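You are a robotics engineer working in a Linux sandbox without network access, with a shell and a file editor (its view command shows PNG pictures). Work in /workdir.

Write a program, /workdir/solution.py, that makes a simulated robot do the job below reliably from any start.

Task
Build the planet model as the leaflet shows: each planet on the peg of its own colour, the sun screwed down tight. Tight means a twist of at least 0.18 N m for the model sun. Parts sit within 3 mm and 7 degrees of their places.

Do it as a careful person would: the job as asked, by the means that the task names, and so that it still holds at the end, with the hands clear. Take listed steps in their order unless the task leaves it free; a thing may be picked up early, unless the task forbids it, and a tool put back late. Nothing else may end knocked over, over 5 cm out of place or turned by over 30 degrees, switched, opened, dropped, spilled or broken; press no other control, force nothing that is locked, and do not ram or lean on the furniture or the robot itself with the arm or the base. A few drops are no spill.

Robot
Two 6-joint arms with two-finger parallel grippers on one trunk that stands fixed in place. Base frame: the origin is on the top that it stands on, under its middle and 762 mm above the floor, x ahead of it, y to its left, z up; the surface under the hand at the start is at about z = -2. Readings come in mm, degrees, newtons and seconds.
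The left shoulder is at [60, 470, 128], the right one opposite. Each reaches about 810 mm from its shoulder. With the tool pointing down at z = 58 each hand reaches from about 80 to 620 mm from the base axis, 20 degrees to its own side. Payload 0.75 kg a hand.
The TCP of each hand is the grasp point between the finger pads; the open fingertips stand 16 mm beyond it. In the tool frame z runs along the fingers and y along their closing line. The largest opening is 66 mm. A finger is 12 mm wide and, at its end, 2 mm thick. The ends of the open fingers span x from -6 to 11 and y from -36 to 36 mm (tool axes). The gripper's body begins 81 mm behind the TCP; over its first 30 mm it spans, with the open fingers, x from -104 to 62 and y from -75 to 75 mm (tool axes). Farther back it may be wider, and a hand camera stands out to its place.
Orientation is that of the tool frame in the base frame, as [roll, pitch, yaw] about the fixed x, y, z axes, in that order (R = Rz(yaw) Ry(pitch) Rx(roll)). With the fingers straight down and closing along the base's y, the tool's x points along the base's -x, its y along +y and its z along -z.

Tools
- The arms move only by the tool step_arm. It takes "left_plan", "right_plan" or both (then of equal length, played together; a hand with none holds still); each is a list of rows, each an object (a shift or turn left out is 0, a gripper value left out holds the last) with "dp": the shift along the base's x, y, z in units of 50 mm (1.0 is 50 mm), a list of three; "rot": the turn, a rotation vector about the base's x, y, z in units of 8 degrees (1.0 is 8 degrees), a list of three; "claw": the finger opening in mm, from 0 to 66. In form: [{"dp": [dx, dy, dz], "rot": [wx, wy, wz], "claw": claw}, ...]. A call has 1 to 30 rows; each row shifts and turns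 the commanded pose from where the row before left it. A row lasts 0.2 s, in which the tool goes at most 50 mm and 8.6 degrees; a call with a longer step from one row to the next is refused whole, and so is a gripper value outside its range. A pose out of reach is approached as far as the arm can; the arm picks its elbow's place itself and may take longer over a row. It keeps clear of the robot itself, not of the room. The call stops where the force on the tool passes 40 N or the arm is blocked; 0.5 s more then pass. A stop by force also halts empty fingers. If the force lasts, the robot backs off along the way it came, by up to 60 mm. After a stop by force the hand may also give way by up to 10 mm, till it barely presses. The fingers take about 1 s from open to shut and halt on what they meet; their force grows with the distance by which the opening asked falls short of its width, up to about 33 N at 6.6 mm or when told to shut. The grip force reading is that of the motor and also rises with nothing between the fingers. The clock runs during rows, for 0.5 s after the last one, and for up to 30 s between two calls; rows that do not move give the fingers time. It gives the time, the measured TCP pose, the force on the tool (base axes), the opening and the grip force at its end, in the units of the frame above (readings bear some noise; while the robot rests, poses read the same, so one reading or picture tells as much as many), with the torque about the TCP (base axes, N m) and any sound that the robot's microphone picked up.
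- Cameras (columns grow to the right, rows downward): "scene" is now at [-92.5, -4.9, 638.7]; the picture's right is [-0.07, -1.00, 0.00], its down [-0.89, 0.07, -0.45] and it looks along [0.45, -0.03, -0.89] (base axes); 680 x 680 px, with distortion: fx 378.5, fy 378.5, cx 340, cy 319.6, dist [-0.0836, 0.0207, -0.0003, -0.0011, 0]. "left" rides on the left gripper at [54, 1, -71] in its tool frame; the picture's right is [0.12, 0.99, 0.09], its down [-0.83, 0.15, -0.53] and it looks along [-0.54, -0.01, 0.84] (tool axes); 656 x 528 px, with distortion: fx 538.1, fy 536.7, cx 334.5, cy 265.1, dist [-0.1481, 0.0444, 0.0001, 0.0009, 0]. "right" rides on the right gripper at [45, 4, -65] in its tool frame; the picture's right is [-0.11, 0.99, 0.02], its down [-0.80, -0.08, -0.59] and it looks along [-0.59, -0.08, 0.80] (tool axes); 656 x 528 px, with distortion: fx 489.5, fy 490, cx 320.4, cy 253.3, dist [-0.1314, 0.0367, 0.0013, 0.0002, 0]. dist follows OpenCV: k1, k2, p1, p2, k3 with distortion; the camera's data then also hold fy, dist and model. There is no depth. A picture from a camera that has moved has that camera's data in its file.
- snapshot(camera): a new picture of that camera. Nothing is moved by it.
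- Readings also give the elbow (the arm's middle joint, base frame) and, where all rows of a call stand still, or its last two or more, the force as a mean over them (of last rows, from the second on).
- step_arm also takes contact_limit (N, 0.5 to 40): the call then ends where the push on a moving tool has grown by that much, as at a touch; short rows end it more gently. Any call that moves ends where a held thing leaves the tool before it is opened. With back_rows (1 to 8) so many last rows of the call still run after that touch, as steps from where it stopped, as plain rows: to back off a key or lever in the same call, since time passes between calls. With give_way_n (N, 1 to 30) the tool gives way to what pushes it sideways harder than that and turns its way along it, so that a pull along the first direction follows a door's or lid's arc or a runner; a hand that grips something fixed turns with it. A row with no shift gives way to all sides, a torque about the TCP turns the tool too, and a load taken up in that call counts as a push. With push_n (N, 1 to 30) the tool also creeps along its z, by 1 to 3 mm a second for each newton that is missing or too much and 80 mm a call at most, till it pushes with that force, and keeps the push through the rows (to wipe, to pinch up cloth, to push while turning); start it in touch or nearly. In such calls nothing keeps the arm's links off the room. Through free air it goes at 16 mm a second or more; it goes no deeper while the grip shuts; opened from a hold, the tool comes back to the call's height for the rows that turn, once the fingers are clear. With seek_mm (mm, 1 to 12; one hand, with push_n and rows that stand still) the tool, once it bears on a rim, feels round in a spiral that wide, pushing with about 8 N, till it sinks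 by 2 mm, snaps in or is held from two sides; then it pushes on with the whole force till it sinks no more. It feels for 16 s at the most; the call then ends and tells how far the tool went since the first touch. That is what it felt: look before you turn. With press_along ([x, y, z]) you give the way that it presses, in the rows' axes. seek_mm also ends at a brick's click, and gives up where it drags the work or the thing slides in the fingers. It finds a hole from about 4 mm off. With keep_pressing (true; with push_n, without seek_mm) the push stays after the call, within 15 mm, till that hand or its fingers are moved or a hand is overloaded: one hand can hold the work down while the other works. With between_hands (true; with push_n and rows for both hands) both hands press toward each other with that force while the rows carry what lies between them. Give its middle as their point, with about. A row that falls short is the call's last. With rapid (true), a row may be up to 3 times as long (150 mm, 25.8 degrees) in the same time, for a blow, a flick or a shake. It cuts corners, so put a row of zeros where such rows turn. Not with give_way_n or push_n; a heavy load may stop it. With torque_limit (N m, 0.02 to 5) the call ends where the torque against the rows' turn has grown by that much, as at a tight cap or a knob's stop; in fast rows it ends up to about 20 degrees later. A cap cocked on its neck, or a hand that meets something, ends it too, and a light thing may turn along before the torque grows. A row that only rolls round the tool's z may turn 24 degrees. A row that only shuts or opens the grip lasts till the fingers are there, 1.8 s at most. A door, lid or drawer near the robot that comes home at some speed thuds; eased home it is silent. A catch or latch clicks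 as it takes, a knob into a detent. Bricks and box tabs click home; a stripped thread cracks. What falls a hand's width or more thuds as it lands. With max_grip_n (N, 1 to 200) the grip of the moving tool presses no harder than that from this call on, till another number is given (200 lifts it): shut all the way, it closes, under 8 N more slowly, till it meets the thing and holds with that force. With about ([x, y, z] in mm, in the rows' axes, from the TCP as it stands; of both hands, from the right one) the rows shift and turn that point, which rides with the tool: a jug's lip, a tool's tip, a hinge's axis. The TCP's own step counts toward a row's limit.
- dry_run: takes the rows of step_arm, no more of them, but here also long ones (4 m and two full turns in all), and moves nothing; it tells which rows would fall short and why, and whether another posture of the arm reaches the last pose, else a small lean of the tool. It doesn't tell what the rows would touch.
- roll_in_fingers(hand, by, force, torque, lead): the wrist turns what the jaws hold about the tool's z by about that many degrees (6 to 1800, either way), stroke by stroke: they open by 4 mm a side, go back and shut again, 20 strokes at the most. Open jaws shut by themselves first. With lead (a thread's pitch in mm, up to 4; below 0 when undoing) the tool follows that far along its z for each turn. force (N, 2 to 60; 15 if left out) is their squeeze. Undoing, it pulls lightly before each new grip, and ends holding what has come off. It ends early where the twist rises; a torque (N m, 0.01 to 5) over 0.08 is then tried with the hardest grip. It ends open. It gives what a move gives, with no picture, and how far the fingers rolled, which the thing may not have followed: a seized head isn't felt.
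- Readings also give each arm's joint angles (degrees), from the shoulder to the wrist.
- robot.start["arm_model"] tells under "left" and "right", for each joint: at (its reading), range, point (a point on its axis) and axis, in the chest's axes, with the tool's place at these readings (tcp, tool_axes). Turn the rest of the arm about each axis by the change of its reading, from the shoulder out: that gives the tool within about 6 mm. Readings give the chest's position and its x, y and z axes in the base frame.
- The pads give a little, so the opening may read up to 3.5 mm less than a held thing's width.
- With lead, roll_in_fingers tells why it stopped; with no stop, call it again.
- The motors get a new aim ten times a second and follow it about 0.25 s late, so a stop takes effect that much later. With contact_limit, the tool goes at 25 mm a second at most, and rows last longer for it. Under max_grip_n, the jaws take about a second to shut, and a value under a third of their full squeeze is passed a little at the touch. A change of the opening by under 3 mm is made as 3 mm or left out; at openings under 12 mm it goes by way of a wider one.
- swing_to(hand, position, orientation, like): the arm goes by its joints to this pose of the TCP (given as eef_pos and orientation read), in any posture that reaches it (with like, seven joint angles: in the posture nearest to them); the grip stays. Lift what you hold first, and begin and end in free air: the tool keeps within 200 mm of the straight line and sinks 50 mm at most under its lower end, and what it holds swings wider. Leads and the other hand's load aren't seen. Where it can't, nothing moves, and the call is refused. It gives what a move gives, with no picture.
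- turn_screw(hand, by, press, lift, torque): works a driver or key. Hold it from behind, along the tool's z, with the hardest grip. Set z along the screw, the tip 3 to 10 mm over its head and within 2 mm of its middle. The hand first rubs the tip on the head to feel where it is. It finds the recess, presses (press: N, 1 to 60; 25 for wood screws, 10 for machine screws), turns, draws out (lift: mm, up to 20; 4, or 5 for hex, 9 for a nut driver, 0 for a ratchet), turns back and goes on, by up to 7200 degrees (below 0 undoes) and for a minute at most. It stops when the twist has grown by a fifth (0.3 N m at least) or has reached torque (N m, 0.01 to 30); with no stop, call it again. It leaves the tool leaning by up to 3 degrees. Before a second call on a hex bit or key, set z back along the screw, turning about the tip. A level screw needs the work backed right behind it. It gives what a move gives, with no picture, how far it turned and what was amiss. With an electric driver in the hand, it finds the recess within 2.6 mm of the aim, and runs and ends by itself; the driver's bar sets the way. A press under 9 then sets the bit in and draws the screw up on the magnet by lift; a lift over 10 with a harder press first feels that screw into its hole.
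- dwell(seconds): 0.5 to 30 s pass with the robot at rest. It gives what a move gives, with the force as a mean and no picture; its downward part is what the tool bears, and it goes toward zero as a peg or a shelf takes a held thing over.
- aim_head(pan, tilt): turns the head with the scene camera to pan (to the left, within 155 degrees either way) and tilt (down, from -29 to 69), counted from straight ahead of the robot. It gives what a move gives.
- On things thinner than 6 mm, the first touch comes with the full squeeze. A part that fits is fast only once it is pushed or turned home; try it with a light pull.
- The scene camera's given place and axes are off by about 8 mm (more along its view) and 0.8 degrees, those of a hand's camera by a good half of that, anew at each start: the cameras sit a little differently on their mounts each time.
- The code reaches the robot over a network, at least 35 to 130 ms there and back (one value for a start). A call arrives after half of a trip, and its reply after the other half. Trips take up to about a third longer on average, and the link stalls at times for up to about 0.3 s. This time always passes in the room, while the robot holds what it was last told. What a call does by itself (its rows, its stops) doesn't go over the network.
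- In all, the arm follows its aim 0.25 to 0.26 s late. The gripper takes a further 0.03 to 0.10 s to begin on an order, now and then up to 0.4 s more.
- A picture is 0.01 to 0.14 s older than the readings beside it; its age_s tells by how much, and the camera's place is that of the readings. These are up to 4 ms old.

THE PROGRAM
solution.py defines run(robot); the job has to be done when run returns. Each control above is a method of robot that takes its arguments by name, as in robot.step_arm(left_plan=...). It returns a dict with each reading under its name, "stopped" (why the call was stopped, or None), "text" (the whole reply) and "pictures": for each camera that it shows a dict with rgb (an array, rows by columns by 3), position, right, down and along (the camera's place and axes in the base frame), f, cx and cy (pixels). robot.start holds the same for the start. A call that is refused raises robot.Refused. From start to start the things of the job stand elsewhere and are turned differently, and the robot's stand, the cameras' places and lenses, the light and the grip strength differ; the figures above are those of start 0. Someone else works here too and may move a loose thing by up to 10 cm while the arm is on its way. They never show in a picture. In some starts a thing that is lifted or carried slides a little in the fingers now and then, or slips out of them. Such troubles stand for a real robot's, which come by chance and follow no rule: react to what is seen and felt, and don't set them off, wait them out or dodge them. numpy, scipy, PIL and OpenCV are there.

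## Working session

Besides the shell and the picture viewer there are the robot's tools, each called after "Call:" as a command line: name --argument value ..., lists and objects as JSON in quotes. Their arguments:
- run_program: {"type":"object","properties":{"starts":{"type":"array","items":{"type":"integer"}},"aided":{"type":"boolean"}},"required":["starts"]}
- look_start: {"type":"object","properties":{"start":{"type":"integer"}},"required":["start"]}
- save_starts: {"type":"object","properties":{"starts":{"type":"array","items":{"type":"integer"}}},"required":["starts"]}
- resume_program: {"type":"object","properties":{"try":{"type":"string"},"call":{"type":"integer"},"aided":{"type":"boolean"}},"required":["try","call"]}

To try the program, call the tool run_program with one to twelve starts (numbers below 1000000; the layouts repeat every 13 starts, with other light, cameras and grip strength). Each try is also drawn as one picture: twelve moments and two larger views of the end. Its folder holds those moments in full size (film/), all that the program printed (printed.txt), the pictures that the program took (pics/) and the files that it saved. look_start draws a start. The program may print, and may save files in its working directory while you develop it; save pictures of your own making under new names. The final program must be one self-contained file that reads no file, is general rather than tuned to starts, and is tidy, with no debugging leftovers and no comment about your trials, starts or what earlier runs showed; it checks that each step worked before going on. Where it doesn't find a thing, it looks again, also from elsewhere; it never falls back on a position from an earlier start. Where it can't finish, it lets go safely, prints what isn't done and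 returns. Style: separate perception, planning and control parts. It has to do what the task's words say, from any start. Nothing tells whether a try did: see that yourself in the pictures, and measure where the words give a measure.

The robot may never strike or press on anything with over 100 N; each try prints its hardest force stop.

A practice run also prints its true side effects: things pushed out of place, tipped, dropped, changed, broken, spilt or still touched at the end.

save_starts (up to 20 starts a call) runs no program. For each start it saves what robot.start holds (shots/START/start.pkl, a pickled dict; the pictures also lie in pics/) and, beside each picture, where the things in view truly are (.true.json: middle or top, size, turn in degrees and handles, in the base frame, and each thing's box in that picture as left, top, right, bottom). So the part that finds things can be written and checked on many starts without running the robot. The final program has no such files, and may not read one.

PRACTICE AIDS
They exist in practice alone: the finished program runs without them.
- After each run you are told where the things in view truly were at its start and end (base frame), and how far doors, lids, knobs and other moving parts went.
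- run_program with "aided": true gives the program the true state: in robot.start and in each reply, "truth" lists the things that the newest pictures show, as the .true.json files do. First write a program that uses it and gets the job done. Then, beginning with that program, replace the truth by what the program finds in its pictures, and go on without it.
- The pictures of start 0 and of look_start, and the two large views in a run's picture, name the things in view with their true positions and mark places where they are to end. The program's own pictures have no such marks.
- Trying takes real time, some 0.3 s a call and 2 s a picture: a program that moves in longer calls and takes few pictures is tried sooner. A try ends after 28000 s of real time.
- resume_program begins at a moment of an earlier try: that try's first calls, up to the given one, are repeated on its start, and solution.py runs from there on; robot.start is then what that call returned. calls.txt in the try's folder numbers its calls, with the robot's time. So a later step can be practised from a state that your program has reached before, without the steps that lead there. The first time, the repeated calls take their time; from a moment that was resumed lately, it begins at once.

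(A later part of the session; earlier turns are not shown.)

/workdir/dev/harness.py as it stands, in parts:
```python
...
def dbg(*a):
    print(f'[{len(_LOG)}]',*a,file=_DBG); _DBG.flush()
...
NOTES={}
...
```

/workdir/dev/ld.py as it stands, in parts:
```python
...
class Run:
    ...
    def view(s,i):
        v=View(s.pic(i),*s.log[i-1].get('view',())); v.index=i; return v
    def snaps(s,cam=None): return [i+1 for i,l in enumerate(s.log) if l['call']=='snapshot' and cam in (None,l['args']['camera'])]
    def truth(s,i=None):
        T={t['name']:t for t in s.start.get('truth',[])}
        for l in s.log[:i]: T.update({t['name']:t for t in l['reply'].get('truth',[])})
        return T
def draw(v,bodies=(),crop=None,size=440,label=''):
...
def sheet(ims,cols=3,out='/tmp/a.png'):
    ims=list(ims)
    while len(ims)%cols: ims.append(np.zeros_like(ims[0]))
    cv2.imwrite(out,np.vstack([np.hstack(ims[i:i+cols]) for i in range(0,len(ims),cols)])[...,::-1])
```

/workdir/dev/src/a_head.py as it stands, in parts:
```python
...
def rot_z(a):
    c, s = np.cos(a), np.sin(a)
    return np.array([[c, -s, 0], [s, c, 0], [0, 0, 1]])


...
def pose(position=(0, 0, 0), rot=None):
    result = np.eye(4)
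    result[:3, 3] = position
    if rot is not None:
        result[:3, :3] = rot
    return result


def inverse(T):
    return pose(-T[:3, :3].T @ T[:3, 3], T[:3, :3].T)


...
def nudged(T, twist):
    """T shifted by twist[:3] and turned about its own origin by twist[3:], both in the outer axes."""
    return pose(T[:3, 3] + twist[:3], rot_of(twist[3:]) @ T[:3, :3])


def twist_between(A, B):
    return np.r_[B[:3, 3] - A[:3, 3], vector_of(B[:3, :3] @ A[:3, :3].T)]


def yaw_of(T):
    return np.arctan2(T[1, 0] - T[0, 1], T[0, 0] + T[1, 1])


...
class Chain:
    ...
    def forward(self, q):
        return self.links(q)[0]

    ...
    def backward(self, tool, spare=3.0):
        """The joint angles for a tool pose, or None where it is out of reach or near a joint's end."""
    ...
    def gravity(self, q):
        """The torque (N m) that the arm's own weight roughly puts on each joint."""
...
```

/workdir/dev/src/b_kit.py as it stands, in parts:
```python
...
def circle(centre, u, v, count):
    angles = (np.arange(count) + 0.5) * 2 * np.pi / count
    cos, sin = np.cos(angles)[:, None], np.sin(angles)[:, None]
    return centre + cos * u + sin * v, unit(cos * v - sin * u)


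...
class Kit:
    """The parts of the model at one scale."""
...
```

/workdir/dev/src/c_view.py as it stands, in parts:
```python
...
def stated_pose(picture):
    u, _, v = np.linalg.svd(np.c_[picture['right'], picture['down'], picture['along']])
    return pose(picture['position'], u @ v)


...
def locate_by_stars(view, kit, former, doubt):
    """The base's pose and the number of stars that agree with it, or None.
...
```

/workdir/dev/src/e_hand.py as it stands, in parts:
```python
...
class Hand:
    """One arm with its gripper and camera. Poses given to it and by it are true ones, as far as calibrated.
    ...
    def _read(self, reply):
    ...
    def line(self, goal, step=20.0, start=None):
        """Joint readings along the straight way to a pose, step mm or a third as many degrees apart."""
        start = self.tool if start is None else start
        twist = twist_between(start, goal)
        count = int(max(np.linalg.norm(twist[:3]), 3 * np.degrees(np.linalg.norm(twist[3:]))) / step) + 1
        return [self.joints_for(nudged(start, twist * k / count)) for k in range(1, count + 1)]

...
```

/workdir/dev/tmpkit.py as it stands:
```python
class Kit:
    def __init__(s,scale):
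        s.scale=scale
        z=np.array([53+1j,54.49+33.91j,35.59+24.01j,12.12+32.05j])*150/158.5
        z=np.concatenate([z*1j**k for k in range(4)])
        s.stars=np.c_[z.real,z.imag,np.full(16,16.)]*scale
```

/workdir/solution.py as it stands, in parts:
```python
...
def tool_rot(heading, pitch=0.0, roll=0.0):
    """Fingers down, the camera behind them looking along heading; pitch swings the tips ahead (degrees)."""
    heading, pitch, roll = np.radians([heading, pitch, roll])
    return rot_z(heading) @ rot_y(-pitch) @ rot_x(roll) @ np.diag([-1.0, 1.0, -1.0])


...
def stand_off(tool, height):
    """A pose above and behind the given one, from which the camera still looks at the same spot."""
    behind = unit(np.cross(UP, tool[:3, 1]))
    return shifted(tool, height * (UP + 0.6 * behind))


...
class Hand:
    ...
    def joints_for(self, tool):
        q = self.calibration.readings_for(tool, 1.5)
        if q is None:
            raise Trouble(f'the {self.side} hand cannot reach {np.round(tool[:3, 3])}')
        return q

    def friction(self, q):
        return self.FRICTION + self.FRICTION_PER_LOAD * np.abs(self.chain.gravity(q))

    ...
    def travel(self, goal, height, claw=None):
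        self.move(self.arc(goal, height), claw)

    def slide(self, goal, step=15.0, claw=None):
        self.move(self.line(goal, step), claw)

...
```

```bash
cd /workdir; cat runs/009_start7/printed.txt; sed -e "s/'name': '[a-z ]*', //g; s/, 'size': \[[^]]*\]//g; s/, 'box': \[[^]]*\]//g; s/  */ /g" runs/009_start7/dbg.txt | head -135 | cut -c1-260
```

```text
[17] calib right 5 [222.6 -43.14 -1.14] yaw -67.7 tilt [0. 0.] 1.063695137079021 1.6413944332142856 [ 0. -0.82 -1.03 2.09 0.35 2.53 0.09 0.22 -0.17 0.34] {'centre': [225.0, -47.0, 38.0], 'yaw': -66.0, 'tilt': 0, 'foot_top_z': [-3.0, 79.0]}
[17] plan base [ 0.1 112.3 45. 0. 0.1 0. ]
[19] model (array([ 1.56, -6.22, 0.84, -0.23, 0.02, 0.02]), 10)
[20] settle [ 0.89 0.39 -0.94] [ 0.18 0.13 -0.02 -0.67 -0.21 0.26]
[21] base grip 7.7 [-1.5 -1.9 5.9]
[22] lifted [-1.77 -3.72 0.95 -0.02 0.01 0. ] [ 0.6 1.2 -10.1]
[23] {'centre': [224.0, -51.0, 39.0], 'yaw': -67.0, 'tilt': 1, 'foot_top_z': [-3.0, 82.0]}
[25] {'centre': [235.0, -24.0, 42.0], 'yaw': -134.0, 'tilt': 1, 'foot_top_z': [-2.0, 85.0]}
[26] down [-0.96 2.26 0.19 0. -0. 0. ] [ 0.2 4.7 -4.1]
[29] model (array([-0.75, 0.87, -0.45, -0.37, -0.03, -0.98]), 11)
[29] {'centre': [234.0, -22.0, 38.0], 'yaw': -134.0, 'tilt': 0, 'foot_top_z': [-3.0, 79.0]}
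[46] calib left 8 [231.03 -18.77 -1.09] yaw -136.2 tilt [0. 0.] 1.0421382630061553 1.6774758698002619 [ 0.02 -0.6 0.93 -1.52 0.8 -0.3 0.06 0.04 -0.05 0.22] {'centre': [234.0, -22.0, 38.0], 'yaw': -134.0, 'tilt': 0, 'foot_top_z': [-3.0, 79.0]}
[46] ===== white 69.8
[46] plan white [ 5.7 280. 43.8 0. 0. 5.7]
[48] fit loose white [-12.03 -0.79 1.37 0.32 -0.04 -0.35] 0.63 238 [0.14 0.55 0.81 0.32 0.55 0.05]
[50] fit loose white [ 0.07 -0.06 1.91 0.22 -0.07 0.12] 0.64 242 [0.12 0.3 0.44 0.19 0.43 0.04]
[50] at [201.03 201.87 14.28] yaw 99.8 tilt [-0.11 -0.54] {'centre': [211.0, 214.0, 22.0], 'yaw': 100.0, 'tilt': 0, 'foot_top_z': [11.0, 33.0]}
[51] settle [ 0.56 -0.32 0.19] [ 0.01 -0. -0.05 -0.14 -0.07 0.01]
[52] settle [-0.57 0.75 -0.22] [-0.04 0.12 -0.1 0.12 0.39 -0.03]
[53] settle [ 1.02 -0.02 0.24] [-0.09 -0.19 0.19 -0.14 -0.4 -0.13]
[54] settle [-0.06 0.23 -0.69] [ 0.01 0.19 -0.08 -0.05 0.12 0.39]
[55] gripped 23.1 33.3 25.01131831214773 [0.23 0.1 0.01]
[57] fit held white [ 0.25 1.12 2.49 -0. 1.31 0.11] 0.51 181 [0.12 0.25 0.41 0.22 0.57 0.05]
[57] held [ 4.79 0.15 17.22] [-0.43 1.41] opening 23.1 tilt 1.3 true 0
[59] model (array([-2.34, -1.26, 0.24, -0.01, 0.32, 0.07]), 8)
[59] fit held white [-0.63 -0.6 1.03 0.13 0.08 -0.09] 0.58 178 [0.18 0.21 0.39 0.4 0.41 0.05]
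[59] held [ 5.65 0.18 16.19] [-0.41 1.25] opening 23.1 tilt 0.2 true 1
[59] where [15.88 -0.55 97.75] [0.14 0. ] 0.2 [-1.2 4.7 0. ]
[61] model (array([-0.53, -0.11, 1.18, -0.04, 0.05, -0.05]), 8)
[61] fit held white [ 0.03 0.05 -0.13 0.11 0.08 0.01] 0.56 178 [0.18 0.2 0.38 0.41 0.42 0.05]
[61] held [ 5.6 0.18 16.32] [-0.39 1.11] opening 23.1 tilt 0.6 true 2
[61] where [ 0.78 0.62 69.88] [0.23 0.36] -0.0 [ 1.7 -6.4 -0.3]
[61] settle [ 0.13 0.99 -0.27] [-0.08 -0.6 1.11 0.06 -0.92 -0.06]
[62] settle [0.28 0.71 0.08] [-0.09 0.02 -0.04 0.08 0.19 -0.06]
[63] settle [ 0.07 -1.21 0.64] [ 0. 0.27 -0.6 0.08 0.33 0.14]
[64] settle [ 0.69 -2.42 0.1 ] [ 0.02 0.3 -0.55 -0.01 -0.1 -0.05]
[65] settle end [-0.48 0.98 -0.37]
[66] model (array([-0.29, -0.12, -0.15, 0.11, 0.01, 0.01]), 8)
[66] fit held white [-0.63 -0.37 1.17 0.04 0.74 -0.1 ] 0.54 178 [0.2 0.22 0.44 0.41 0.39 0.05]
[66] held [ 6.31 0.36 15.15] [-0.9 0.57] opening 23.1 tilt 1.1 true 1
[66] where [ 0.64 0.84 71.3 ] [-0.77 0.06] -0.0 [-1.9 4.4 -1.4]
[67] down to 58.61257230638162 [-0.66 0.64 65.43] [-0.18 -0.05] 0.0 [-0.1 1.2 13.5]
[68] model (array([-0.17, -0.1 , 0.3 , -0.12, -0.01, -0.05]), 7)
[68] fit held white [-0.66 -0.59 1.43 -0.36 0.48 -0.03] 0.56 177 [0.17 0.21 0.4 0.37 0.36 0.04]
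[68] held [ 7.18 0.42 13.72] [-1.5 0.5] opening 23.1 tilt 1.1 true 1
[68] where [ 0.16 0.79 66.56] [-0.7 0.12] 0.0 [-0.1 1.2 13.5]
[69] pressed [ 1.02 2.12 66.31] [-0.59 -1.36] -0.3 [ 0. 2. 21.3]
[70] model (array([-0.26, 0.22, -0. , 0.08, -0.01, -0.03]), 8)
[70] fit held white [-0.16 0.03 0.42 0.35 0.47 -0.21] 0.52 177 [0.2 0.22 0.44 0.37 0.36 0.04]
[70] held [ 7.27 0.54 13.29] [-1.61 -0.08] opening 23.1 tilt 1.2 true 1
[70] where [ 0.98 2.26 66.73] [-0.76 -0.83] -0.5 [ 0. 2. 21.3]
[71] opened [ 0.18 0.65 66.71] [-0.53 -0.45] -0.4 [-0.9 2.6 -0.8]
[74] model (array([ 0.97, -0.34, -0.26, 0.09, 0.04, 0.08]), 11)
[74] fit placed white [-1.68 0.94 -6.45 -2.33 -5.44 -0.2 ] 0.12 193 [0.27 0.36 0.86 0.82 0.75 0.13]
[74] RESULT white [ 0.54 -1.8 -6.47] yaw -0.2 tilt [ 2.3 -5.47] {'centre': [184.0, -46.0, 26.0], 'yaw': -127.0, 'tilt': 0, 'foot_top_z': [15.0, 37.0]} {'centre': [234.0, -22.0, 38.0], 'yaw': -134.0, 'tilt': 0, 'foot_top_z': [-3.0, 79.0]}
[74] ===== orange 101.7
[74] plan orange [ 4.4 -79. 133.9 0. 2.1 2.4]
[76] fit loose orange [-9.7 -2.2 -2.68 -0.84 -0.35 -0.99] 0.6 343 [0.1 0.19 0.33 0.19 0.47 0.04]
[78] fit loose orange [-3.23 2.23 5.05 0.91 1.17 0.45] 0.69 237 [0.1 0.22 0.33 0.19 0.45 0.06]
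[78] at [256.48 247.21 13.37] yaw -79.5 tilt [ 0.83 -0.07] {'centre': [271.0, 239.0, 22.0], 'yaw': -79.0, 'tilt': 0, 'foot_top_z': [11.0, 33.0]}
[79] settle [0.46 0.19 0.14] [-0.05 0.19 -0.27 -0.08 0.38 -0.03]
[80] settle [ 1.1 -0.07 0.97] [-0.09 -0.15 -0.05 -0.11 -0.05 0.18]
[81] settle [-0.01 -1.4 0.96] [-0.08 -0.13 -0.07 0.48 -0.08 -0.25]
[82] settle [-0.28 1.54 -0.96] [-0.06 0.11 0.09 -0.2 0.13 -0.03]
[83] settle [-0.01 -1.44 0.46] [ 0.07 0.06 -0.19 0.22 0.05 0.09]
[84] settle end [1.13 1.08 0.36]
[85] gripped 23.3 32.9 25.01131831214773 [ 0.18 -0.22 -0.02]
[87] fit held orange [-0.57 0.51 2.04 -0.28 -1.04 1.06] 0.84 154 [0.07 0.11 0.19 0.14 0.38 0.04]
[87] held [ 5.24 0.75 16.58] [ 0.42 -1.45] opening 23.3 tilt 0.4 true 0
[89] model (array([ 3.46, -0.66, -0.92, -0.25, 0.24, 0.01]), 6)
[89] fit held orange [ 0.03 -0.05 0.02 -0.07 0.13 0.11] 0.86 153 [0.1 0.09 0.2 0.26 0.27 0.04]
[89] held [ 5.3 0.76 16.56] [ 0.46 -1.59] opening 23.3 tilt 0.6 true 1
[89] where [-16.22 2.69 85.71] [-0.23 0.56] 0.1 [-2.1 6.1 -1.8]
[91] model (array([ 0.41, -0.31, 0.96, -0.2 , -0.57, -0.04]), 5)
[91] fit held orange [-0.07 0.06 -0.13 0.04 -0. -0.01] 0.88 153 [0.1 0.09 0.2 0.27 0.28 0.04]
[91] held [ 5.21 0.77 16.69] [ 0.49 -1.56] opening 23.3 tilt 1.0 true 0
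[91] where [ 0.2 0.49 58.75] [-0.63 -0.64] -0.0 [ 2. -6. 0.7]
[91] settle [ 0.49 0.19 -1.64] [ 0.3 -0.22 0.72 -0.86 -0.78 0.43]
[92] settle [-1.58 0.02 -0.12] [ 0.07 -0.18 0.33 0.24 -0.22 -0.06]
[93] settle [1.75 0.3 0.98] [-0.09 0.07 -0.31 -0.25 0.28 -0.26]
[94] settle [-1.22 -0.47 -1.44] [ 0.05 -0.09 0.43 0.23 -0.5 0.13]
[95] settle end [-0.36 -0.67 1.8 ]
[96] model (array([-0.07, -0.04, 0.23, 0.02, -0. , -0.02]), 5)
[96] fit held orange [ 0.07 -0.02 0.14 0.07 -0.16 0. ] 0.8 153 [0.1 0.08 0.19 0.26 0.28 0.04]
[96] held [ 5.28 0.73 16.56] [ 0.43 -1.4 ] opening 23.3 tilt 0.5 true 1
[96] where [ 0.18 -0.87 55.21] [0.29 0.12] 0.2 [ 2.2 -4.9 -0.1]
[97] down to 46.10691315030777 [-0.11 0.42 47.51] [ 0.04 -0.11] 0.1 [ 0. -0.6 1.5]
[98] model (array([-0.12, -0.07, 0.25, -0.05, 0.02, -0.04]), 5)
[98] fit held orange [ 0.05 -0.04 0.17 -0.03 -0.13 -0.01] 0.84 153 [0.1 0.09 0.2 0.28 0.3 0.04]
[98] held [ 5.34 0.72 16.38] [ 0.32 -1.32] opening 23.3 tilt 0.5 true 0
[98] where [-0.23 0.35 47.43] [0.14 0.02] 0.1 [ 0. -0.6 1.5]
[99] down to 28.10691315030777 [ 0.35 0.02 26.14] [-0.36 0.11] -0.1 [0.6 1. 0.9]
[100] model (array([-0.12, 0.12, 0.75, 0.15, 0.33, -0. ]), 6)
[100] fit held orange [ 0.05 -0. 0.1 0.06 -0.03 -0.03] 0.86 159 [0.1 0.09 0.2 0.26 0.27 0.04]
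[100] held [ 5.38 0.69 16.29] [ 0.34 -1.26] opening 23.3 tilt 0.2 true 0
[100] where [ 0.48 0.12 25.48] [-0.05 0.3 ] -0.1 [0.6 1. 0.9]
[101] down to 0 [0.48 0.2 1.82] [ 0.11 -0.34] -0.0 [-0.6 0.6 1.6]
[102] model None
[102] fit held orange [-0.02 0.01 0.08 -0.15 0.03 0.01] 0.83 117 [0.12 0.09 0.24 0.31 0.33 0.04]
[102] held [ 5.36 0.69 16.21] [ 0.25 -1.38] opening 23.3 tilt 0.9 true 1
[102] where [0.5 0.2 1.91] [ 0.2 -0.46] -0.0 [-0.6 0.6 1.6]
[103] pressed [ 0.55 -0.01 -7.35] [-0.05 0.43] -0.0 [-0.9 1.4 -0.3]
[104] model (array([-0.11, -0.01, 1.65, -0.16, -0.27, -0.06]), 5)
[104] fit held orange [ 0.22 -0.31 0.2 -0.07 0.11 -0.04] 0.84 85 [0.19 0.17 0.35 0.38 0.39 0.05]
[104] held [ 5.75 0.73 16.01] [ 0.28 -1.52] opening 23.3 tilt 0.3 true 1
[104] where [-0.03 -0.09 -8.8 ] [-0.39 0.22] 0.0 [-0.9 1.4 -0.3]
[105] opened [ -0.12 -0.65 -10.18] [-0.44 0.34] -0.1 [ 0.7 -0.1 1.2]
[108] model (array([ 0.18, 0.31, -4.55, 0.02, 0.08, 0.17]), 8)
[108] fit placed orange [-0.7 -1.16 -9.56 2.04 1. 1.06] 0.63 213 [0.33 0.27 1. 0.56 0.56 0.12]
[108] RESULT orange [-0.33 1.24 -9.57] yaw 1.1 tilt [-2.17 0.68] {'centre': [228.0, -16.0, 32.0], 'yaw': 136.0, 'tilt': 3, 'foot_top_z': [16.0, 47.0]} {'centre': [234.0, -22.0, 38.0], 'yaw': -134.0, 'tilt': 0, 'foot_top_z': [-3.0, 79.0]}
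[108] ===== pink 143.7
[108] plan pink [ 1.3 -38. -46.1 0. 0. 1.3]
[110] fit loose pink [-11.86 0.15 -0.83 1.02 -1.11 -0.26] 0.5 234 [0.32 0.12 0.45 0.45 0.75 0.27]
[112] fit loose pink [-1.28 -1.03 1.93 -1.97 0.41 -0.42] 0.6 228 [0.18 0.08 0.2 0.48 0.53 0.24]
[112] at [300.1 259.34 12.1 ] yaw -83.7 tilt [-0.71 0.96] {'centre': [314.0, 254.0, 22.0], 'yaw': -83.0, 'tilt': 0, 'foot_top_z': [11.0, 33.0]}
[113] settle [ 0.56 1.33 -0.36] [-0.46 -0.04 0.14 0.43 -0.12 -0.58]
[114] settle [-0.08 -0.62 -0.27] [ 0.15 0.09 -0.06 -0.1 -0.02 0.01]
[115] gripped 23.1 33.2 25.01131831214773 [ 0.35 0.76 -0.48]
[117] fit held pink [-1.92 1.72 0.92 -3.83 2.19 -1.93] 0.47 139 [0.15 0.07 0.19 0.47 0.46 0.23]
[117] held [ 5.52 -1.08 17.85] [0.62 4.02] opening 23.1 tilt 5.0 true 0
[119] model None
[119] fit held pink [-0.02 0.12 0.14 0.18 -0.43 0.2 ] 0.48 138 [0.16 0.09 0.21 0.46 0.53 0.26]
[119] held [ 5.62 -1. 17.71] [0.8 3.58] opening 23.1 tilt 0.6 true 4
[119] where [-11.98 -13.03 71.77] [ 0.21 -0.74] 0.3 [-0.7 2.7 -0.5]
[121] model None
[121] fit held pink [-0.53 0.26 0.7 -0.21 1.31 -0.27] 0.45 137 [0.16 0.08 0.21 0.45 0.54 0.24]
[121] held [ 6.19 -1.15 17.01] [-0.01 4.65] opening 23.1 tilt 1.8 true 4
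[121] where [-0.21 -0.97 48.26] [-0.28 1.5 ] -0.3 [-1.4 5.2 -0.2]
[121] settle [ 0.95 -0.25 -3.66] [ 0.52 -0.01 0.75 -1.48 -0.92 1.02]
[122] settle [-1.72 -0.35 2.05] [ 0.15 -0.08 -0.25 0.11 0.35 -0.02]
[123] settle [ 1.79 0.52 -1.91] [-0.17 -0.05 0.45 -0.09 -0.51 -0.11]
[124] settle [0.12 0.59 1.13] [-0.08 -0.04 -0.14 0.11 0.29 -0.03]
[125] settle end [ 0.35 0.2 -0.68]
[126] model None
[126] fit held pink [-0.27 0.58 0.67 0.02 1.83 0.37] 0.53 132 [0.16 0.08 0.2 0.41 0.55 0.26]
```

```bash
cd /workdir; cat > dev/d.sh <<'EOF'
#!/bin/bash
sed -e "s/'name': '[a-z ]*', //g; s/, 'size': \[[^]]*\]//g; s/, 'box': \[[^]]*\]//g; s/  */ /g; s/'centre': //g; s/'foot_top_z': //g; s/array//g; s/\.0,/,/g; s/'//g" /workdir/runs/$1/dbg.txt
EOF
chmod +x dev/d.sh; dev/d.sh 009_start7 | grep -E "=====|ROBOT|RESULT|rolled|gripped|pressed|plan " | tail -n +14 | cut -c1-420; ls -la --time-style=full-iso runs/004_start*/printed.txt runs/004_start*/pics | grep -E "printed|001_" | head
```

```text
[115] gripped 23.1 33.2 25.01131831214773 [ 0.35 0.76 -0.48]
[129] pressed [ 0.01 2. 39.16] [-0.88 -0.89] -0.0 [ 0.2 0.1 10.7]
[134] RESULT pink [-0.37 -0.4 -0.55] yaw 1.4 tilt [1.79 0.01] {[287, -10, 19.0], yaw: -106, tilt: 170, [-2, 40.0]} {[234, -22, 38.0], yaw: -134, tilt: 0, [-3, 79.0]}
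[134] ===== purple 175.7
[134] plan purple [ 1.8 231. 313.8 0. 0.5 1.3]
[145] gripped 23.3 33.2 25.01131831214773 [ 0.45 -0.45 -0.04]
[160] pressed [-0.3 -0.18 -5.09] [ 0.09 -0.17] -0.2 [-2.8 4.8 1.1]
[165] RESULT purple [-0.41 1.22 -6.12] yaw 0.3 tilt [-3.7 4.86] {[239, -21, 44.0], yaw: 1, tilt: 0, [33, 55.0]} {[234, -22, 38.0], yaw: -134, tilt: 0, [-3, 79.0]}
[166] ===== sun 47.6
[166] plan sun [ 6.6 165. 75. 0. 6.6 0. ]
[174] gripped 46.4 33.0 50.02263662429546 [0. 0. 0.]
[184] pressed [-3.67 -2.92 15.38] [1.67 1.03] 29.1 [ 0.2 1.6 25. ]
[186] ROBOT roll_in_fingers [fingers rolled: 160.0, strokes: 2, stopped: the grip shut on nothing]
[186] rolled [24.9 5.65 82.42] 0.0 267.3 {stopped: the grip shut on nothing, t: 267.3, head pan, tilt: [-10.1, 61.8], fingers rolled: 160, strokes: 2, pictures: {}}
[188] ROBOT roll_in_fingers [fingers rolled: 0.0, strokes: 0, stopped: the jaws are shut, and hold nothing]
[188] rolled [24.9 5.65 82.42] 0.0 269.5 {stopped: the jaws are shut, and hold nothing, t: 269.5, head pan, tilt: [-10.1, 61.8], fingers rolled: 0, strokes: 0, pictures: {}}
[190] ROBOT roll_in_fingers [fingers rolled: 0.0, strokes: 0, stopped: the jaws are shut, and hold nothing]
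[190] rolled [24.9 5.65 82.42] 0.0 271.7 {stopped: the jaws are shut, and hold nothing, t: 271.7, head pan, tilt: [-10.1, 61.8], fingers rolled: 0, strokes: 0, pictures: {}}
[195] RESULT sun [ 0.32 0.39 -3.36] yaw 0.0 tilt [ 0. -0.] {[208, 71, 28.0], yaw: -88, tilt: 129, [-18, 74.0]} {[233, -59, 38.0], yaw: -141, tilt: 0, [-3, 79.0]}
[195] ===== mercury 277.2
[195] plan mercury [ 1.8 285. 30. 28. 1.2 0.6]
[202] gripped 16.5 33.1 18.550061081509565 [ 0.18 -0.68 -0.65]
[217] pressed [ 1.03 -0.61 -5.68] [-0.42 -0.14] 91.2 [0.3 0.5 0.3]
[222] RESULT mercury [-0. -0.22 -3.14] yaw -0.0 tilt [-0.17 0.35] {[196, -19, 43.0], yaw: 90, tilt: 3, [28, 58.0]} {[233, -59, 38.0], yaw: -141, tilt: 0, [-3, 79.0]}
[222] ===== venus 310.4
[222] plan venus [ 1.8 90. 120. 28. 1.2 0.6]
[230] gripped 19.6 33.1 22.718614133534185 [ 0.7 -0.09 -0.46]
[246] pressed [-0.2 -0. -4.25] [-0.23 -0.2 ] -128.2 [0.2 0.4 1.8]
[251] RESULT venus [-1.69 -1.19 4.58] yaw 0.0 tilt [1.03 0.12] {[309, 89, 7.0], yaw: -62, tilt: 79, [-9, 23.0]} {[233, -59, 38.0], yaw: -141, tilt: 0, [-3, 79.0]}
[251] ===== earth 345.0
[251] plan earth [ 2. 45. 345. 28. 1.1 0.8]
[260] gripped 21.3 33.0 23.76075239654034 [-0.34 -0.32 -0.32]
[276] pressed [ 0.21 0.6 -6.76] [-0.14 -0.03] -74.0 [-0.5 -1.5 0.3]
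[281] RESULT earth [-2.36 0.31 -4.66] yaw 0.0 tilt [-0.36 0.02] {[135, 7, 7.0], yaw: 36, tilt: 77, [-10, 25.0]} {[233, -59, 38.0], yaw: -141, tilt: 0, [-3, 79.0]}
[281] ===== mars 380.6
[281] plan mars [ 5.4 60. 75. 28. 5.1 0.3]
[288] gripped 18.5 33.4 20.634337607521875 [-0.14 0.82 -0.4 ]
[304] pressed [-0.43 -0.28 -4.48] [0.36 0.08] 90.5 [ 1.3 1.2 -0.4]
[309] RESULT mars [ 0.38 -1.13 -3.64] yaw -0.0 tilt [-0.26 0.91] {[220, -123, 31.0], yaw: -9, tilt: 0, [15, 46.0]} {[233, -59, 38.0], yaw: -141, tilt: 0, [-3, 79.0]}
[309] ===== jupiter 413.3
[309] plan jupiter [ 1.3 60. 75. 28. 1. 0.3]
[320] gripped 36.3 33.5 39.39282634163267 [ 1.21 -0.94 0.64]
[334] pressed [ 0.62 -0.19 -4.64] [-0.15 -0.18] -135.6 [ 1.5 2.8 -1.2]
[339] RESULT jupiter [2.92 2.13 1.8 ] yaw -0.0 tilt [-0.72 -0.55] {[495, -57, 14.0], yaw: -47, tilt: 65, [-16, 43.0]} {[233, -59, 38.0], yaw: -141, tilt: 0, [-3, 79.0]}
[339] ===== saturn 446.5
[339] plan saturn [ 1.3 60. 60. 28. 1.1 0.2]
[349] gripped 35.2 32.8 38.76754338382898 [-1.04 -0.52 -0.09]
[363] pressed [ 0.98 -0.5 -4.57] [-0.14 -0.02] -7.1 [ 0.1 -0.3 2.7]
[368] RESULT saturn [ 1.86 -0.32 4.36] yaw -0.0 tilt [ 0.52 -1.09] {[211, 120, 18.0], yaw: -163, tilt: 63, [-15, 51.0]} {[233, -59, 38.0], yaw: -141, tilt: 0, [-3, 79.0]}
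[368] ===== uranus 479.5
[368] plan uranus [ 2.2 0. 135. 28. 1.4 0.7]
[375] gripped 25.7 32.8 28.97144371157112 [ 0.12 -0.06 -1.19]
[391] pressed [ 1.32 0.71 -5.66] [-0.11 -0.14] 38.6 [0.9 0.4 0.6]
[396] RESULT uranus [ 2.08 -0.46 2.1 ] yaw -0.0 tilt [0.86 0.35] {[236, 64, 10.0], yaw: -88, tilt: 73, [-11, 30.0]} {[233, -59, 38.0], yaw: -141, tilt: 0, [-3, 79.0]}
[396] ===== neptune 513.5
[396] plan neptune [ 1.5 60. 75. 20. 0.4 0. ]
[407] gripped 25.3 33.0 27.929305448564964 [ 0.09 -0.25 0.05]
[422] pressed [ 1.21 -0.64 -4.97] [-0.26 -0.16] 148.3 [-0.2 0.2 1. ]
[427] RESULT neptune [-0.77 0.54 6.33] yaw 0.0 tilt [-0.86 0.47] {[147, -141, 9.0], yaw: 35, tilt: 73, [-13, 31.0]} {[233, -59, 38.0], yaw: -141, tilt: 0, [-3, 79.0]}
[428] ===== ring 214.6
[428] plan ring [ 0.7 270. 285. 0. 0.7 0. ]
[439] ROBOT step_arm [stops so far: 1, the hardest at 40 N, stopped in row 1 (left hand): the force on the tool passed its limit at 40 N (the readings are from after the stop); the commanded pose is now the measured one]
[439] gripped 32.1 0.8 56.27546620233239 [ 0.39 -0.08 1.92]
[440] ROBOT step_arm [stops so far: 1, the hardest at 40 N]
[442] ROBOT step_arm [stops so far: 1, the hardest at 40 N]
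[444] ROBOT step_arm [stops so far: 1, the hardest at 40 N]
[447] ROBOT step_arm [stops so far: 1, the hardest at 40 N]
[449] ROBOT step_arm [stops so far: 1, the hardest at 40 N]
[451] ROBOT step_arm [stops so far: 1, the hardest at 40 N]
[451] pressed [-0.35 -0.43 -5.29] [ 0.22 -0.06] -27.7 [ 0.7 -6.2 0.3]
[453] ROBOT step_arm [stops so far: 1, the hardest at 40 N]
[454] ROBOT step_arm [stops so far: 1, the hardest at 40 N]
[455] ROBOT step_arm [stops so far: 1, the hardest at 40 N]
[456] RESULT ring [-0.07 2.31 0.54] yaw -0.0 tilt [ 0.01 -0.28] {[403, 148, 16.0], yaw: 106, tilt: 23, [-2, 33.0]} {[233, -59, 38.0], yaw: -141, tilt: 0, [-3, 79.0]}
[457] ROBOT step_arm [stops so far: 1, the hardest at 40 N]
-rw-r--r-- 1 agent agent 6137 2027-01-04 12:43:34.504756016 +0000 runs/004_start0/printed.txt
-rw-r--r-- 1 agent agent 6199 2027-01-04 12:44:10.577638166 +0000 runs/004_start5/printed.txt
-rw-r--r-- 1 agent agent 6110 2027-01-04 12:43:16.069783245 +0000 runs/004_start7/printed.txt
```

```bash
cd /workdir; cat > /tmp/t.py <<'EOF'
exec(open('/workdir/dev/ld.py').read())
r=Run('009_start7'); kit=Kit(1.0)
for i in r.snaps()[:8]+r.snaps('left')[:8]:
    v=r.view(i); t=r.truth(i)['star base']; f=locate_by_stars(v,kit,pose([0,0,-3],rot_z(np.radians(t['yaw']))),(50,1))
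    print(i,r.log[i-2]['reply'].get('t'),t['centre'],t['yaw'],f and (f[0][:3,3],np.degrees(f[0][:2,2]),np.degrees(yaw_of(f[0])).round(1),f[1]))
EOF
python3 /tmp/t.py; head -c 600 runs/009_start7/calls.txt
```

```text
3 7.1 [289.0, -9.0, 38.0] -71.0 (array([290.48,  -1.17,  -4.39]), array([-2.38,  1.08]), np.float64(-69.8), 15)
5 10.5 [289.0, -9.0, 38.0] -71.0 (array([300.91,  -3.05,  -2.92]), array([-2.24,  0.98]), np.float64(-69.9), 15)
7 13.0 [289.0, -9.0, 38.0] -71.0 (array([296.12,  -2.94,  -7.56]), array([-1.76,  0.56]), np.float64(-70.3), 16)
9 15.5 [231.0, -44.0, 38.0] -66.0 (array([234.54, -41.72,  -9.24]), array([-2.15,  0.61]), np.float64(-64.9), 14)
11 18.9 [225.0, -47.0, 38.0] -66.0 (array([222.33, -49.03,  -8.07]), array([-1.85,  0.94]), np.float64(-64.6), 15)
13 21.4 [225.0, -47.0, 38.0] -66.0 (array([225.59, -42.65,  -6.95]), array([-1.53,  0.81]), np.float64(-64.6), 15)
15 23.9 [225.0, -47.0, 38.0] -66.0 (array([228.22, -35.47,  -3.01]), array([-2.09,  1.03]), np.float64(-64.4), 14)
17 26.2 [225.0, -47.0, 38.0] -66.0 (array([224.39, -37.86,  -2.71]), array([-2.98,  1.1 ]), np.float64(-64.6), 15)
32 51.2 [234.0, -22.0, 38.0] -134.0 (array([224.37, -34.  ,  10.14]), array([1.28, 2.4 ]), np.float64(-135.7), 15)
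34 54.5 [234.0, -22.0, 38.0] -134.0 (array([225.79, -29.91,   6.54]), array([1.05, 1.97]), np.float64(-135.9), 12)
36 57.0 [234.0, -22.0, 38.0] -134.0 (array([223.87, -31.58,   5.17]), array([1.35, 2.14]), np.float64(-136.0), 15)
38 59.2 [234.0, -22.0, 38.0] -134.0 (array([220.22, -31.6 ,   3.12]), array([1.81, 2.14]), np.float64(-135.9), 15)
40 62.5 [234.0, -22.0, 38.0] -134.0 (array([224.27, -33.52,   5.  ]), array([1.34, 2.46]), np.float64(-135.7), 13)
42 65.0 [234.0, -22.0, 38.0] -134.0 (array([225.78, -33.76,   5.47]), array([1.13, 2.54]), np.float64(-135.8), 14)
44 67.5 [234.0, -22.0, 38.0] -134.0 (array([229.89, -32.35,   9.98]), array([0.77, 2.21]), np.float64(-135.3), 14)
46 69.8 [234.0, -22.0, 38.0] -134.0 (array([226.58, -31.66,  11.87]), array([1.21, 2.35]), np.float64(-135.5), 15)
1 4.2 s step_arm
2 7.1 s step_arm
3 7.2 s snapshot
4 10.5 s step_arm
5 10.6 s snapshot
6 13.0 s step_arm
7 13.1 s snapshot
8 15.5 s step_arm
9 15.5 s snapshot
10 18.9 s step_arm
11 19.0 s snapshot
12 21.4 s step_arm
13 21.5 s snapshot
14 23.9 s step_arm
15 23.9 s snapshot
16 26.2 s step_arm
17 26.2 s snapshot
18 29.2 s step_arm
19 29.2 s snapshot
20 31.3 s step_arm
21 32.8 s step_arm
22 34.2 s step_arm
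23 34.2 s snapshot
24 38.4 s step_arm
25 38.5 s snapshot
26 39.7 s step_arm
27 41.2 s step_arm
28 43.0 s step_arm
29 43.0 s snapshot
30 47.6 s step_arm
31 51.2 s step_arm
32 51.2 s snapshot
33 5
```

```bash
cd /workdir; cat > dev/small.py <<'EOF'
exec(open('/workdir/dev/ld.py').read())
import sys
def moves(r,side):
    class Rb: start=r.start
    h=Hand(Rb,side); out=[]
    for n,l in enumerate(r.log):
        if l['call']=='step_arm' and side+'_plan' in l['args']:
            C=h.chain.forward(h.q); Q=[]
            for row in l['args'][side+'_plan']:
                C=nudged(C,np.r_[np.array(row.get('dp',[0,0,0]))*50,np.radians(8)*np.array(row.get('rot',[0,0,0]))]); Q.append(h.chain.backward(C,0))
            q0=h.q; h._read(l['reply'])
            if any(q is None for q in Q): continue
            out.append(dict(n=n+1,c=np.degrees(np.array(Q)-q0),d=np.degrees(h.q-q0),q=h.q,g=h.chain.gravity(h.q),F=h.force))
        elif l['call']!='snapshot' and side+'_eef_pos' in l['reply']: h._read(l['reply'])
    return out
if __name__=='__main__':
    ims=[np.full((440,440,3),255,np.uint8) for j in range(6)]; S=[200,90,120,200,200,200]
    for im,s in zip(ims,S):
        for k in np.arange(-3,3.01,.25):
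            c=(0,0,0) if k==0 else (150,150,150) if k%1==0 else (225,225,225)
            cv2.line(im,(int(290+k*s),0),(int(290+k*s),440),c); cv2.line(im,(0,int(220+k*200)),(440,int(220+k*200)),c)
    for name in sys.argv[1:]:
      r=Run(name)
      for side,col in (('left',(255,0,0)),('right',(0,0,255))):
        M=moves(r,side)
        for a,b in zip(M,M[1:]):
            if np.abs(b['F']).max()>8 or abs(a['F'][2])>4: continue
            for j in range(6):
                mono=lambda m: np.abs(np.diff(np.r_[0,m['c'][:,j]])).sum()<abs(m['c'][-1,j])+.03
                if abs(a['d'][j])>.12 and mono(a) and mono(b) and abs(b['c'][-1,j])>.01:
                    s=np.sign(a['d'][j]); cv2.circle(ims[j],(int(290+s*b['c'][-1,j]*S[j]),int(220-s*b['d'][j]*200)),3 if len(b['c'])<=2 else 2,col,1 if len(b['c'])<=2 else -1)
    sheet(ims)
EOF
python3 dev/small.py 009_start7; cp /tmp/a.png /tmp/b.png; cat > dev/fits.py <<'EOF'
exec(open('/workdir/dev/ld.py').read())
import sys
r=Run(sys.argv[1]); ims=[]
for a in sys.argv[2:]:
    i=int(a.rstrip('c')); v=r.view(i)
    B=[(Kit(f[3]).parts[f[2]].shape,f[4]) for f in r.notes.get('fits',[]) if f[0]==i]
    ims.append(draw(v,B,'auto' if a.endswith('c') and B else None))
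sheet(ims)
EOF
python3 dev/fits.py 009_start7 431 433 441 57 66 117 176 183 185
```

```text
Traceback (most recent call last):
  File "/workdir/dev/fits.py", line 5, in <module>
    i=int(a.rstrip('c')); v=r.view(i)
                            ~~~~~~^^^
  File "<string>", line 12, in view
  File "<string>", line 10, in pic
IndexError: list index out of range
```

View /tmp/b.png

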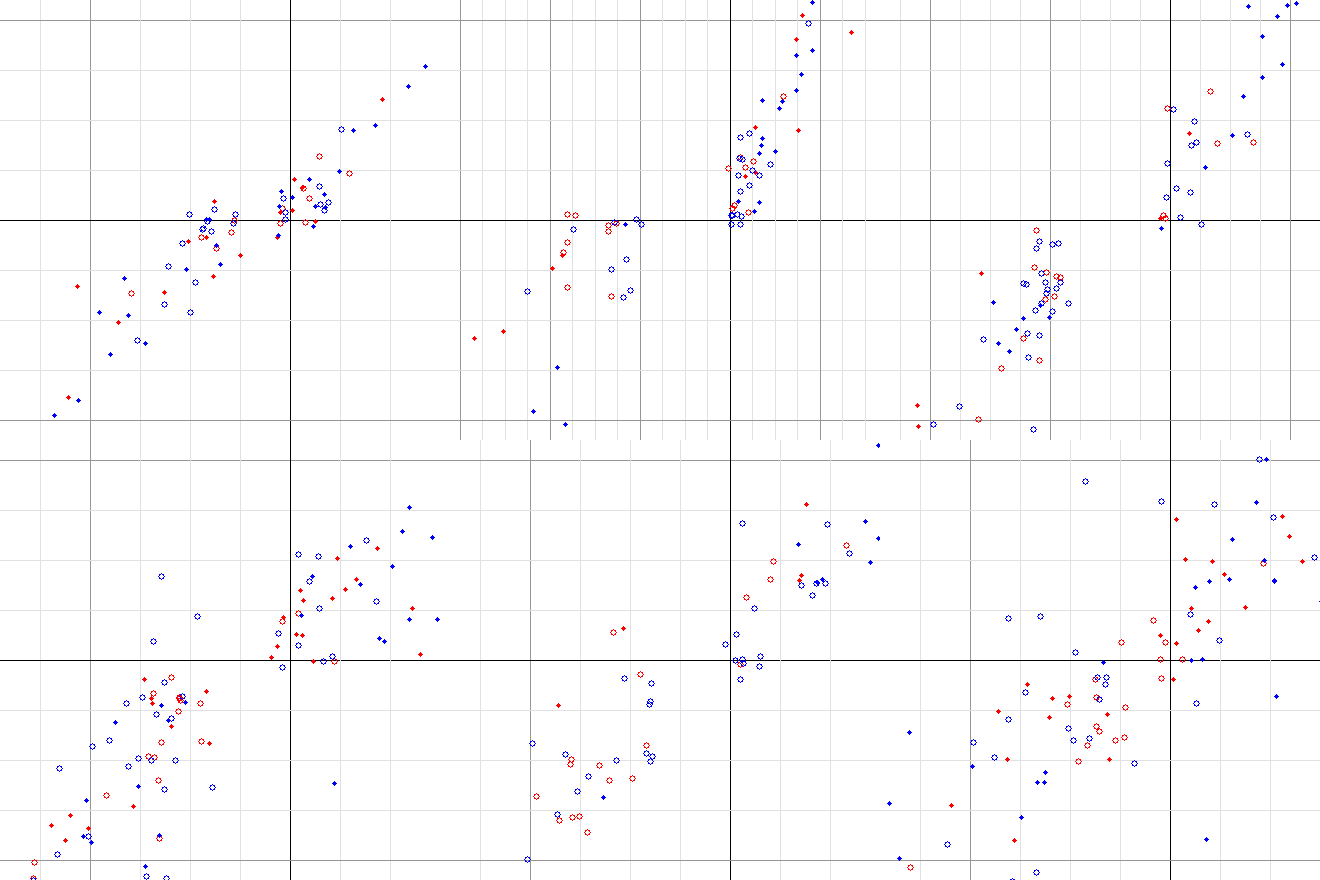

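```bash
cd /workdir; cat > /tmp/t.py <<'EOF'
__name__='x'
exec(open('/workdir/dev/small.py').read())
r=Run('009_start7'); side='left'
class Rb: start=r.start
h=Hand(Rb,side); E=[]; Mo=[]; last=None
for n,l in enumerate(r.log[:166]):
    rp=l['reply']
    if side+'_eef_pos' in rp:
        st=pose(rp[side+'_eef_pos'],Rotation.from_euler('xyz',rp[side+'_orientation'],degrees=True).as_matrix()); q=np.radians(np.delete(rp[side+'_joint angles'],2))
        if n>29: E.append(twist_between(h.chain.forward(q),st)*[1,1,1,57.3,57.3,57.3])
        if 77<n<86 or 89<n<96 or 2<n<10: print(n+1,rp[side+'_eef_pos'],rp[side+'_orientation'],np.delete(rp[side+'_joint angles'],2), np.sum([np.r_[np.array(x.get('dp',[0,0,0]))*50,np.array(x.get('rot',[0,0,0]))*8] for x in l['args'].get('left_plan',[{}])],0))
    elif l['args'].get('camera')==side:
        cam=stated_pose(rp['pictures'][side]); Mo.append([twist_between(h.calibration.stated_mount,inverse(T)@cam)*[1,1,1,57.3,57.3,57.3] for T in (st,h.chain.forward(q))])
print(np.std(E,0),np.std(Mo,0)); print({k:v for k,v in rp['pictures'][side].items() if k!='rgb'} if rp['pictures'] else '')
print({k:v for k,v in r.log[164]['reply']['pictures'][side].items() if k!='rgb'})
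EOF
python3 /tmp/t.py;  python3 dev/fits.py 009_start7 430 432 441 57 66 117 176 183 185 2>&1 | tail -1; grep -n snapshot runs/009_start7/calls.txt | awk -F: '$1>425{printf $1" "}'
```

```text
4 [300.4, 448.6, 227.1] [179.7, -0.3, -179.9] [  5.4 -22.1 112.4  -0.3  90.    5.4] [0 0 0 0 0 0]
6 [300.4, 448.6, 227.1] [179.7, -0.3, -179.9] [  5.4 -22.1 112.4  -0.3  90.    5.4] [0 0 0 0 0 0]
8 [300.4, 448.6, 227.1] [179.7, -0.3, -179.9] [  5.4 -22.1 112.4  -0.3  90.    5.4] [0 0 0 0 0 0]
10 [300.4, 448.6, 227.1] [179.7, -0.3, -179.9] [  5.4 -22.1 112.4  -0.3  90.    5.4] [0 0 0 0 0 0]
79 [267.1, 239.2, 55.5] [-179.1, 2.0, 101.7] [ 46.9   0.1 125.    2.3  53.7 -32.7] [  3.56 -23.38  -6.78   0.03   0.52   0.14]
80 [266.7, 239.4, 34.4] [-178.8, 1.5, 101.6] [ 46.9   3.  126.4   2.3  50.  -33. ] [ -3.08   4.37 -23.97   0.95   0.7   -0.18]
81 [267.7, 240.7, 34.4] [-179.2, 1.2, 101.7] [ 46.9   3.  126.4   1.7  50.  -32.6] [ 3.72 -0.02  7.07 -0.77 -1.17  0.42]
82 [268.0, 238.0, 36.5] [-179.1, 2.1, 101.9] [ 46.9   2.8 126.2   2.4  49.8 -32.8] [ 2.77 -5.91  4.5  -1.27 -0.22  0.15]
83 [267.8, 240.9, 34.9] [-179.1, 1.6, 101.6] [ 46.8   2.8 126.5   2.   49.9 -32.9] [ -5.52   8.71 -10.93   2.31   1.5   -0.38]
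84 [266.8, 238.4, 35.1] [-178.4, 1.7, 102.1] [ 46.8   3.1 126.1   2.9  50.2 -33. ] [ 2.25 -7.2   4.1  -1.03 -0.26  0.37]
85 [267.0, 238.2, 35.1] [-178.5, 1.7, 102.3] [ 46.9   3.1 126.1   2.8  50.1 -32.7] [0 0 0 0 0 0]
86 [265.5, 240.7, 73.3] [-178.6, 1.3, 101.8] [ 46.9  -1.7 123.2   2.2  58.1 -32.5] [-0.2   1.34 45.54 -0.28 -0.59 -0.43]
92 [227.9, -25.2, 112.4] [179.4, -1.7, -46.2] [  71.3   34.3   61.6   -0.2   82.3 -154.9] [ 1.65  0.59 -1.8   0.14 -1.29  0.05]
93 [224.7, -25.4, 111.3] [178.9, -1.6, -46.1] [  71.5   34.    62.2    0.3   81.8 -154.7] [-2.95 -0.43 -0.15 -0.27  0.62 -0.08]
94 [227.6, -24.7, 113.7] [179.4, -1.6, -46.4] [  71.4   34.2   61.5   -0.2   82.6 -155.1] [ 6.25 -0.42 -9.54  1.36 -0.29  0.06]
95 [226.8, -24.5, 110.4] [179.1, -1.9, -46.1] [  71.4   33.8   62.7    0.    81.4 -154.7] [-3.29  1.08  9.1  -1.48  0.23  0.37]
[0.25 0.22 0.29 0.06 0.05 0.05] [[0.19 0.13 0.15 0.06 0.06 0.03]
 [0.18 0.22 0.26 0.07 0.06 0.04]]

{'position': array([181.1,  12.6, 210.3]), 'right': array([ 0.69,  0.72, -0.08]), 'down': array([ 0.63, -0.55,  0.55]), 'along': array([ 0.35, -0.43, -0.83]), 'f': 488.8, 'cx': 329.2, 'cy': 260.9, 'fy': 490.7, 'dist': array([-0.12,  0.04,  0.  , -0.  ,  0.  ]), 'model': 'radial', 'age_s': 0.03}
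427 430 432 441 443 445 446 448 450 452 456 
```

```bash
cd /workdir; cp /tmp/a.png /tmp/c.png; cat > dev/e5.py <<'EOF'
def run(robot):
    rng=np.random.default_rng(int(abs(robot.start['right_eef_pos'][0])*10))
    out=NOTES.setdefault('trials',[])
    for side in ('left','right'):
        h=Hand(robot,side); sg=1 if side=='left' else -1
        def raw(dq,n):
            tw=twist_between(h.chain.forward(h.q),h.chain.forward(h.q+dq))/np.repeat([50.0,np.radians(8)],3)/n
            q0=h.q; h._read(robot.step_arm(**{side+'_plan':[{'dp':list(tw[:3]),'rot':list(tw[3:])}]*n+[{}]})); h.lead=np.clip(h.lead+dq-(h.q-q0),-h.friction(h.q),h.friction(h.q)); return np.degrees(dq),np.degrees(h.q-q0),n
        for t in range(7):
            G=pose([230+rng.uniform(-40,40),sg*rng.uniform(-20,90),125],tool_rot(-sg*70+rng.uniform(-50,50),rng.choice([0,28])))
            h.travel(stand_off(G,25),140); q0=h.q; h.slide(G,8); rec=dict(side=side,q=h.q,way=np.degrees(h.q-q0),miss=np.degrees(h.joints_for(G)-h.q),steps=[]); n=int(rng.choice([1,3]))
            for k in range(5):
                dq=np.radians([rng.uniform(-.35,.35),0,0,rng.uniform(-.55,.55),rng.uniform(-.55,.55),0]); rec['steps'].append(raw(dq,n))
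            rec['steps'].append(raw(np.radians([0,1.2,0,0,0,0]),4)); out.append(rec)
        h.travel(pose([300,sg*450,230],tool_rot(0)),200)
EOF
cat dev/src/*.py dev/e5.py dev/harness.py > solution.py
```

```text
(no output)
```

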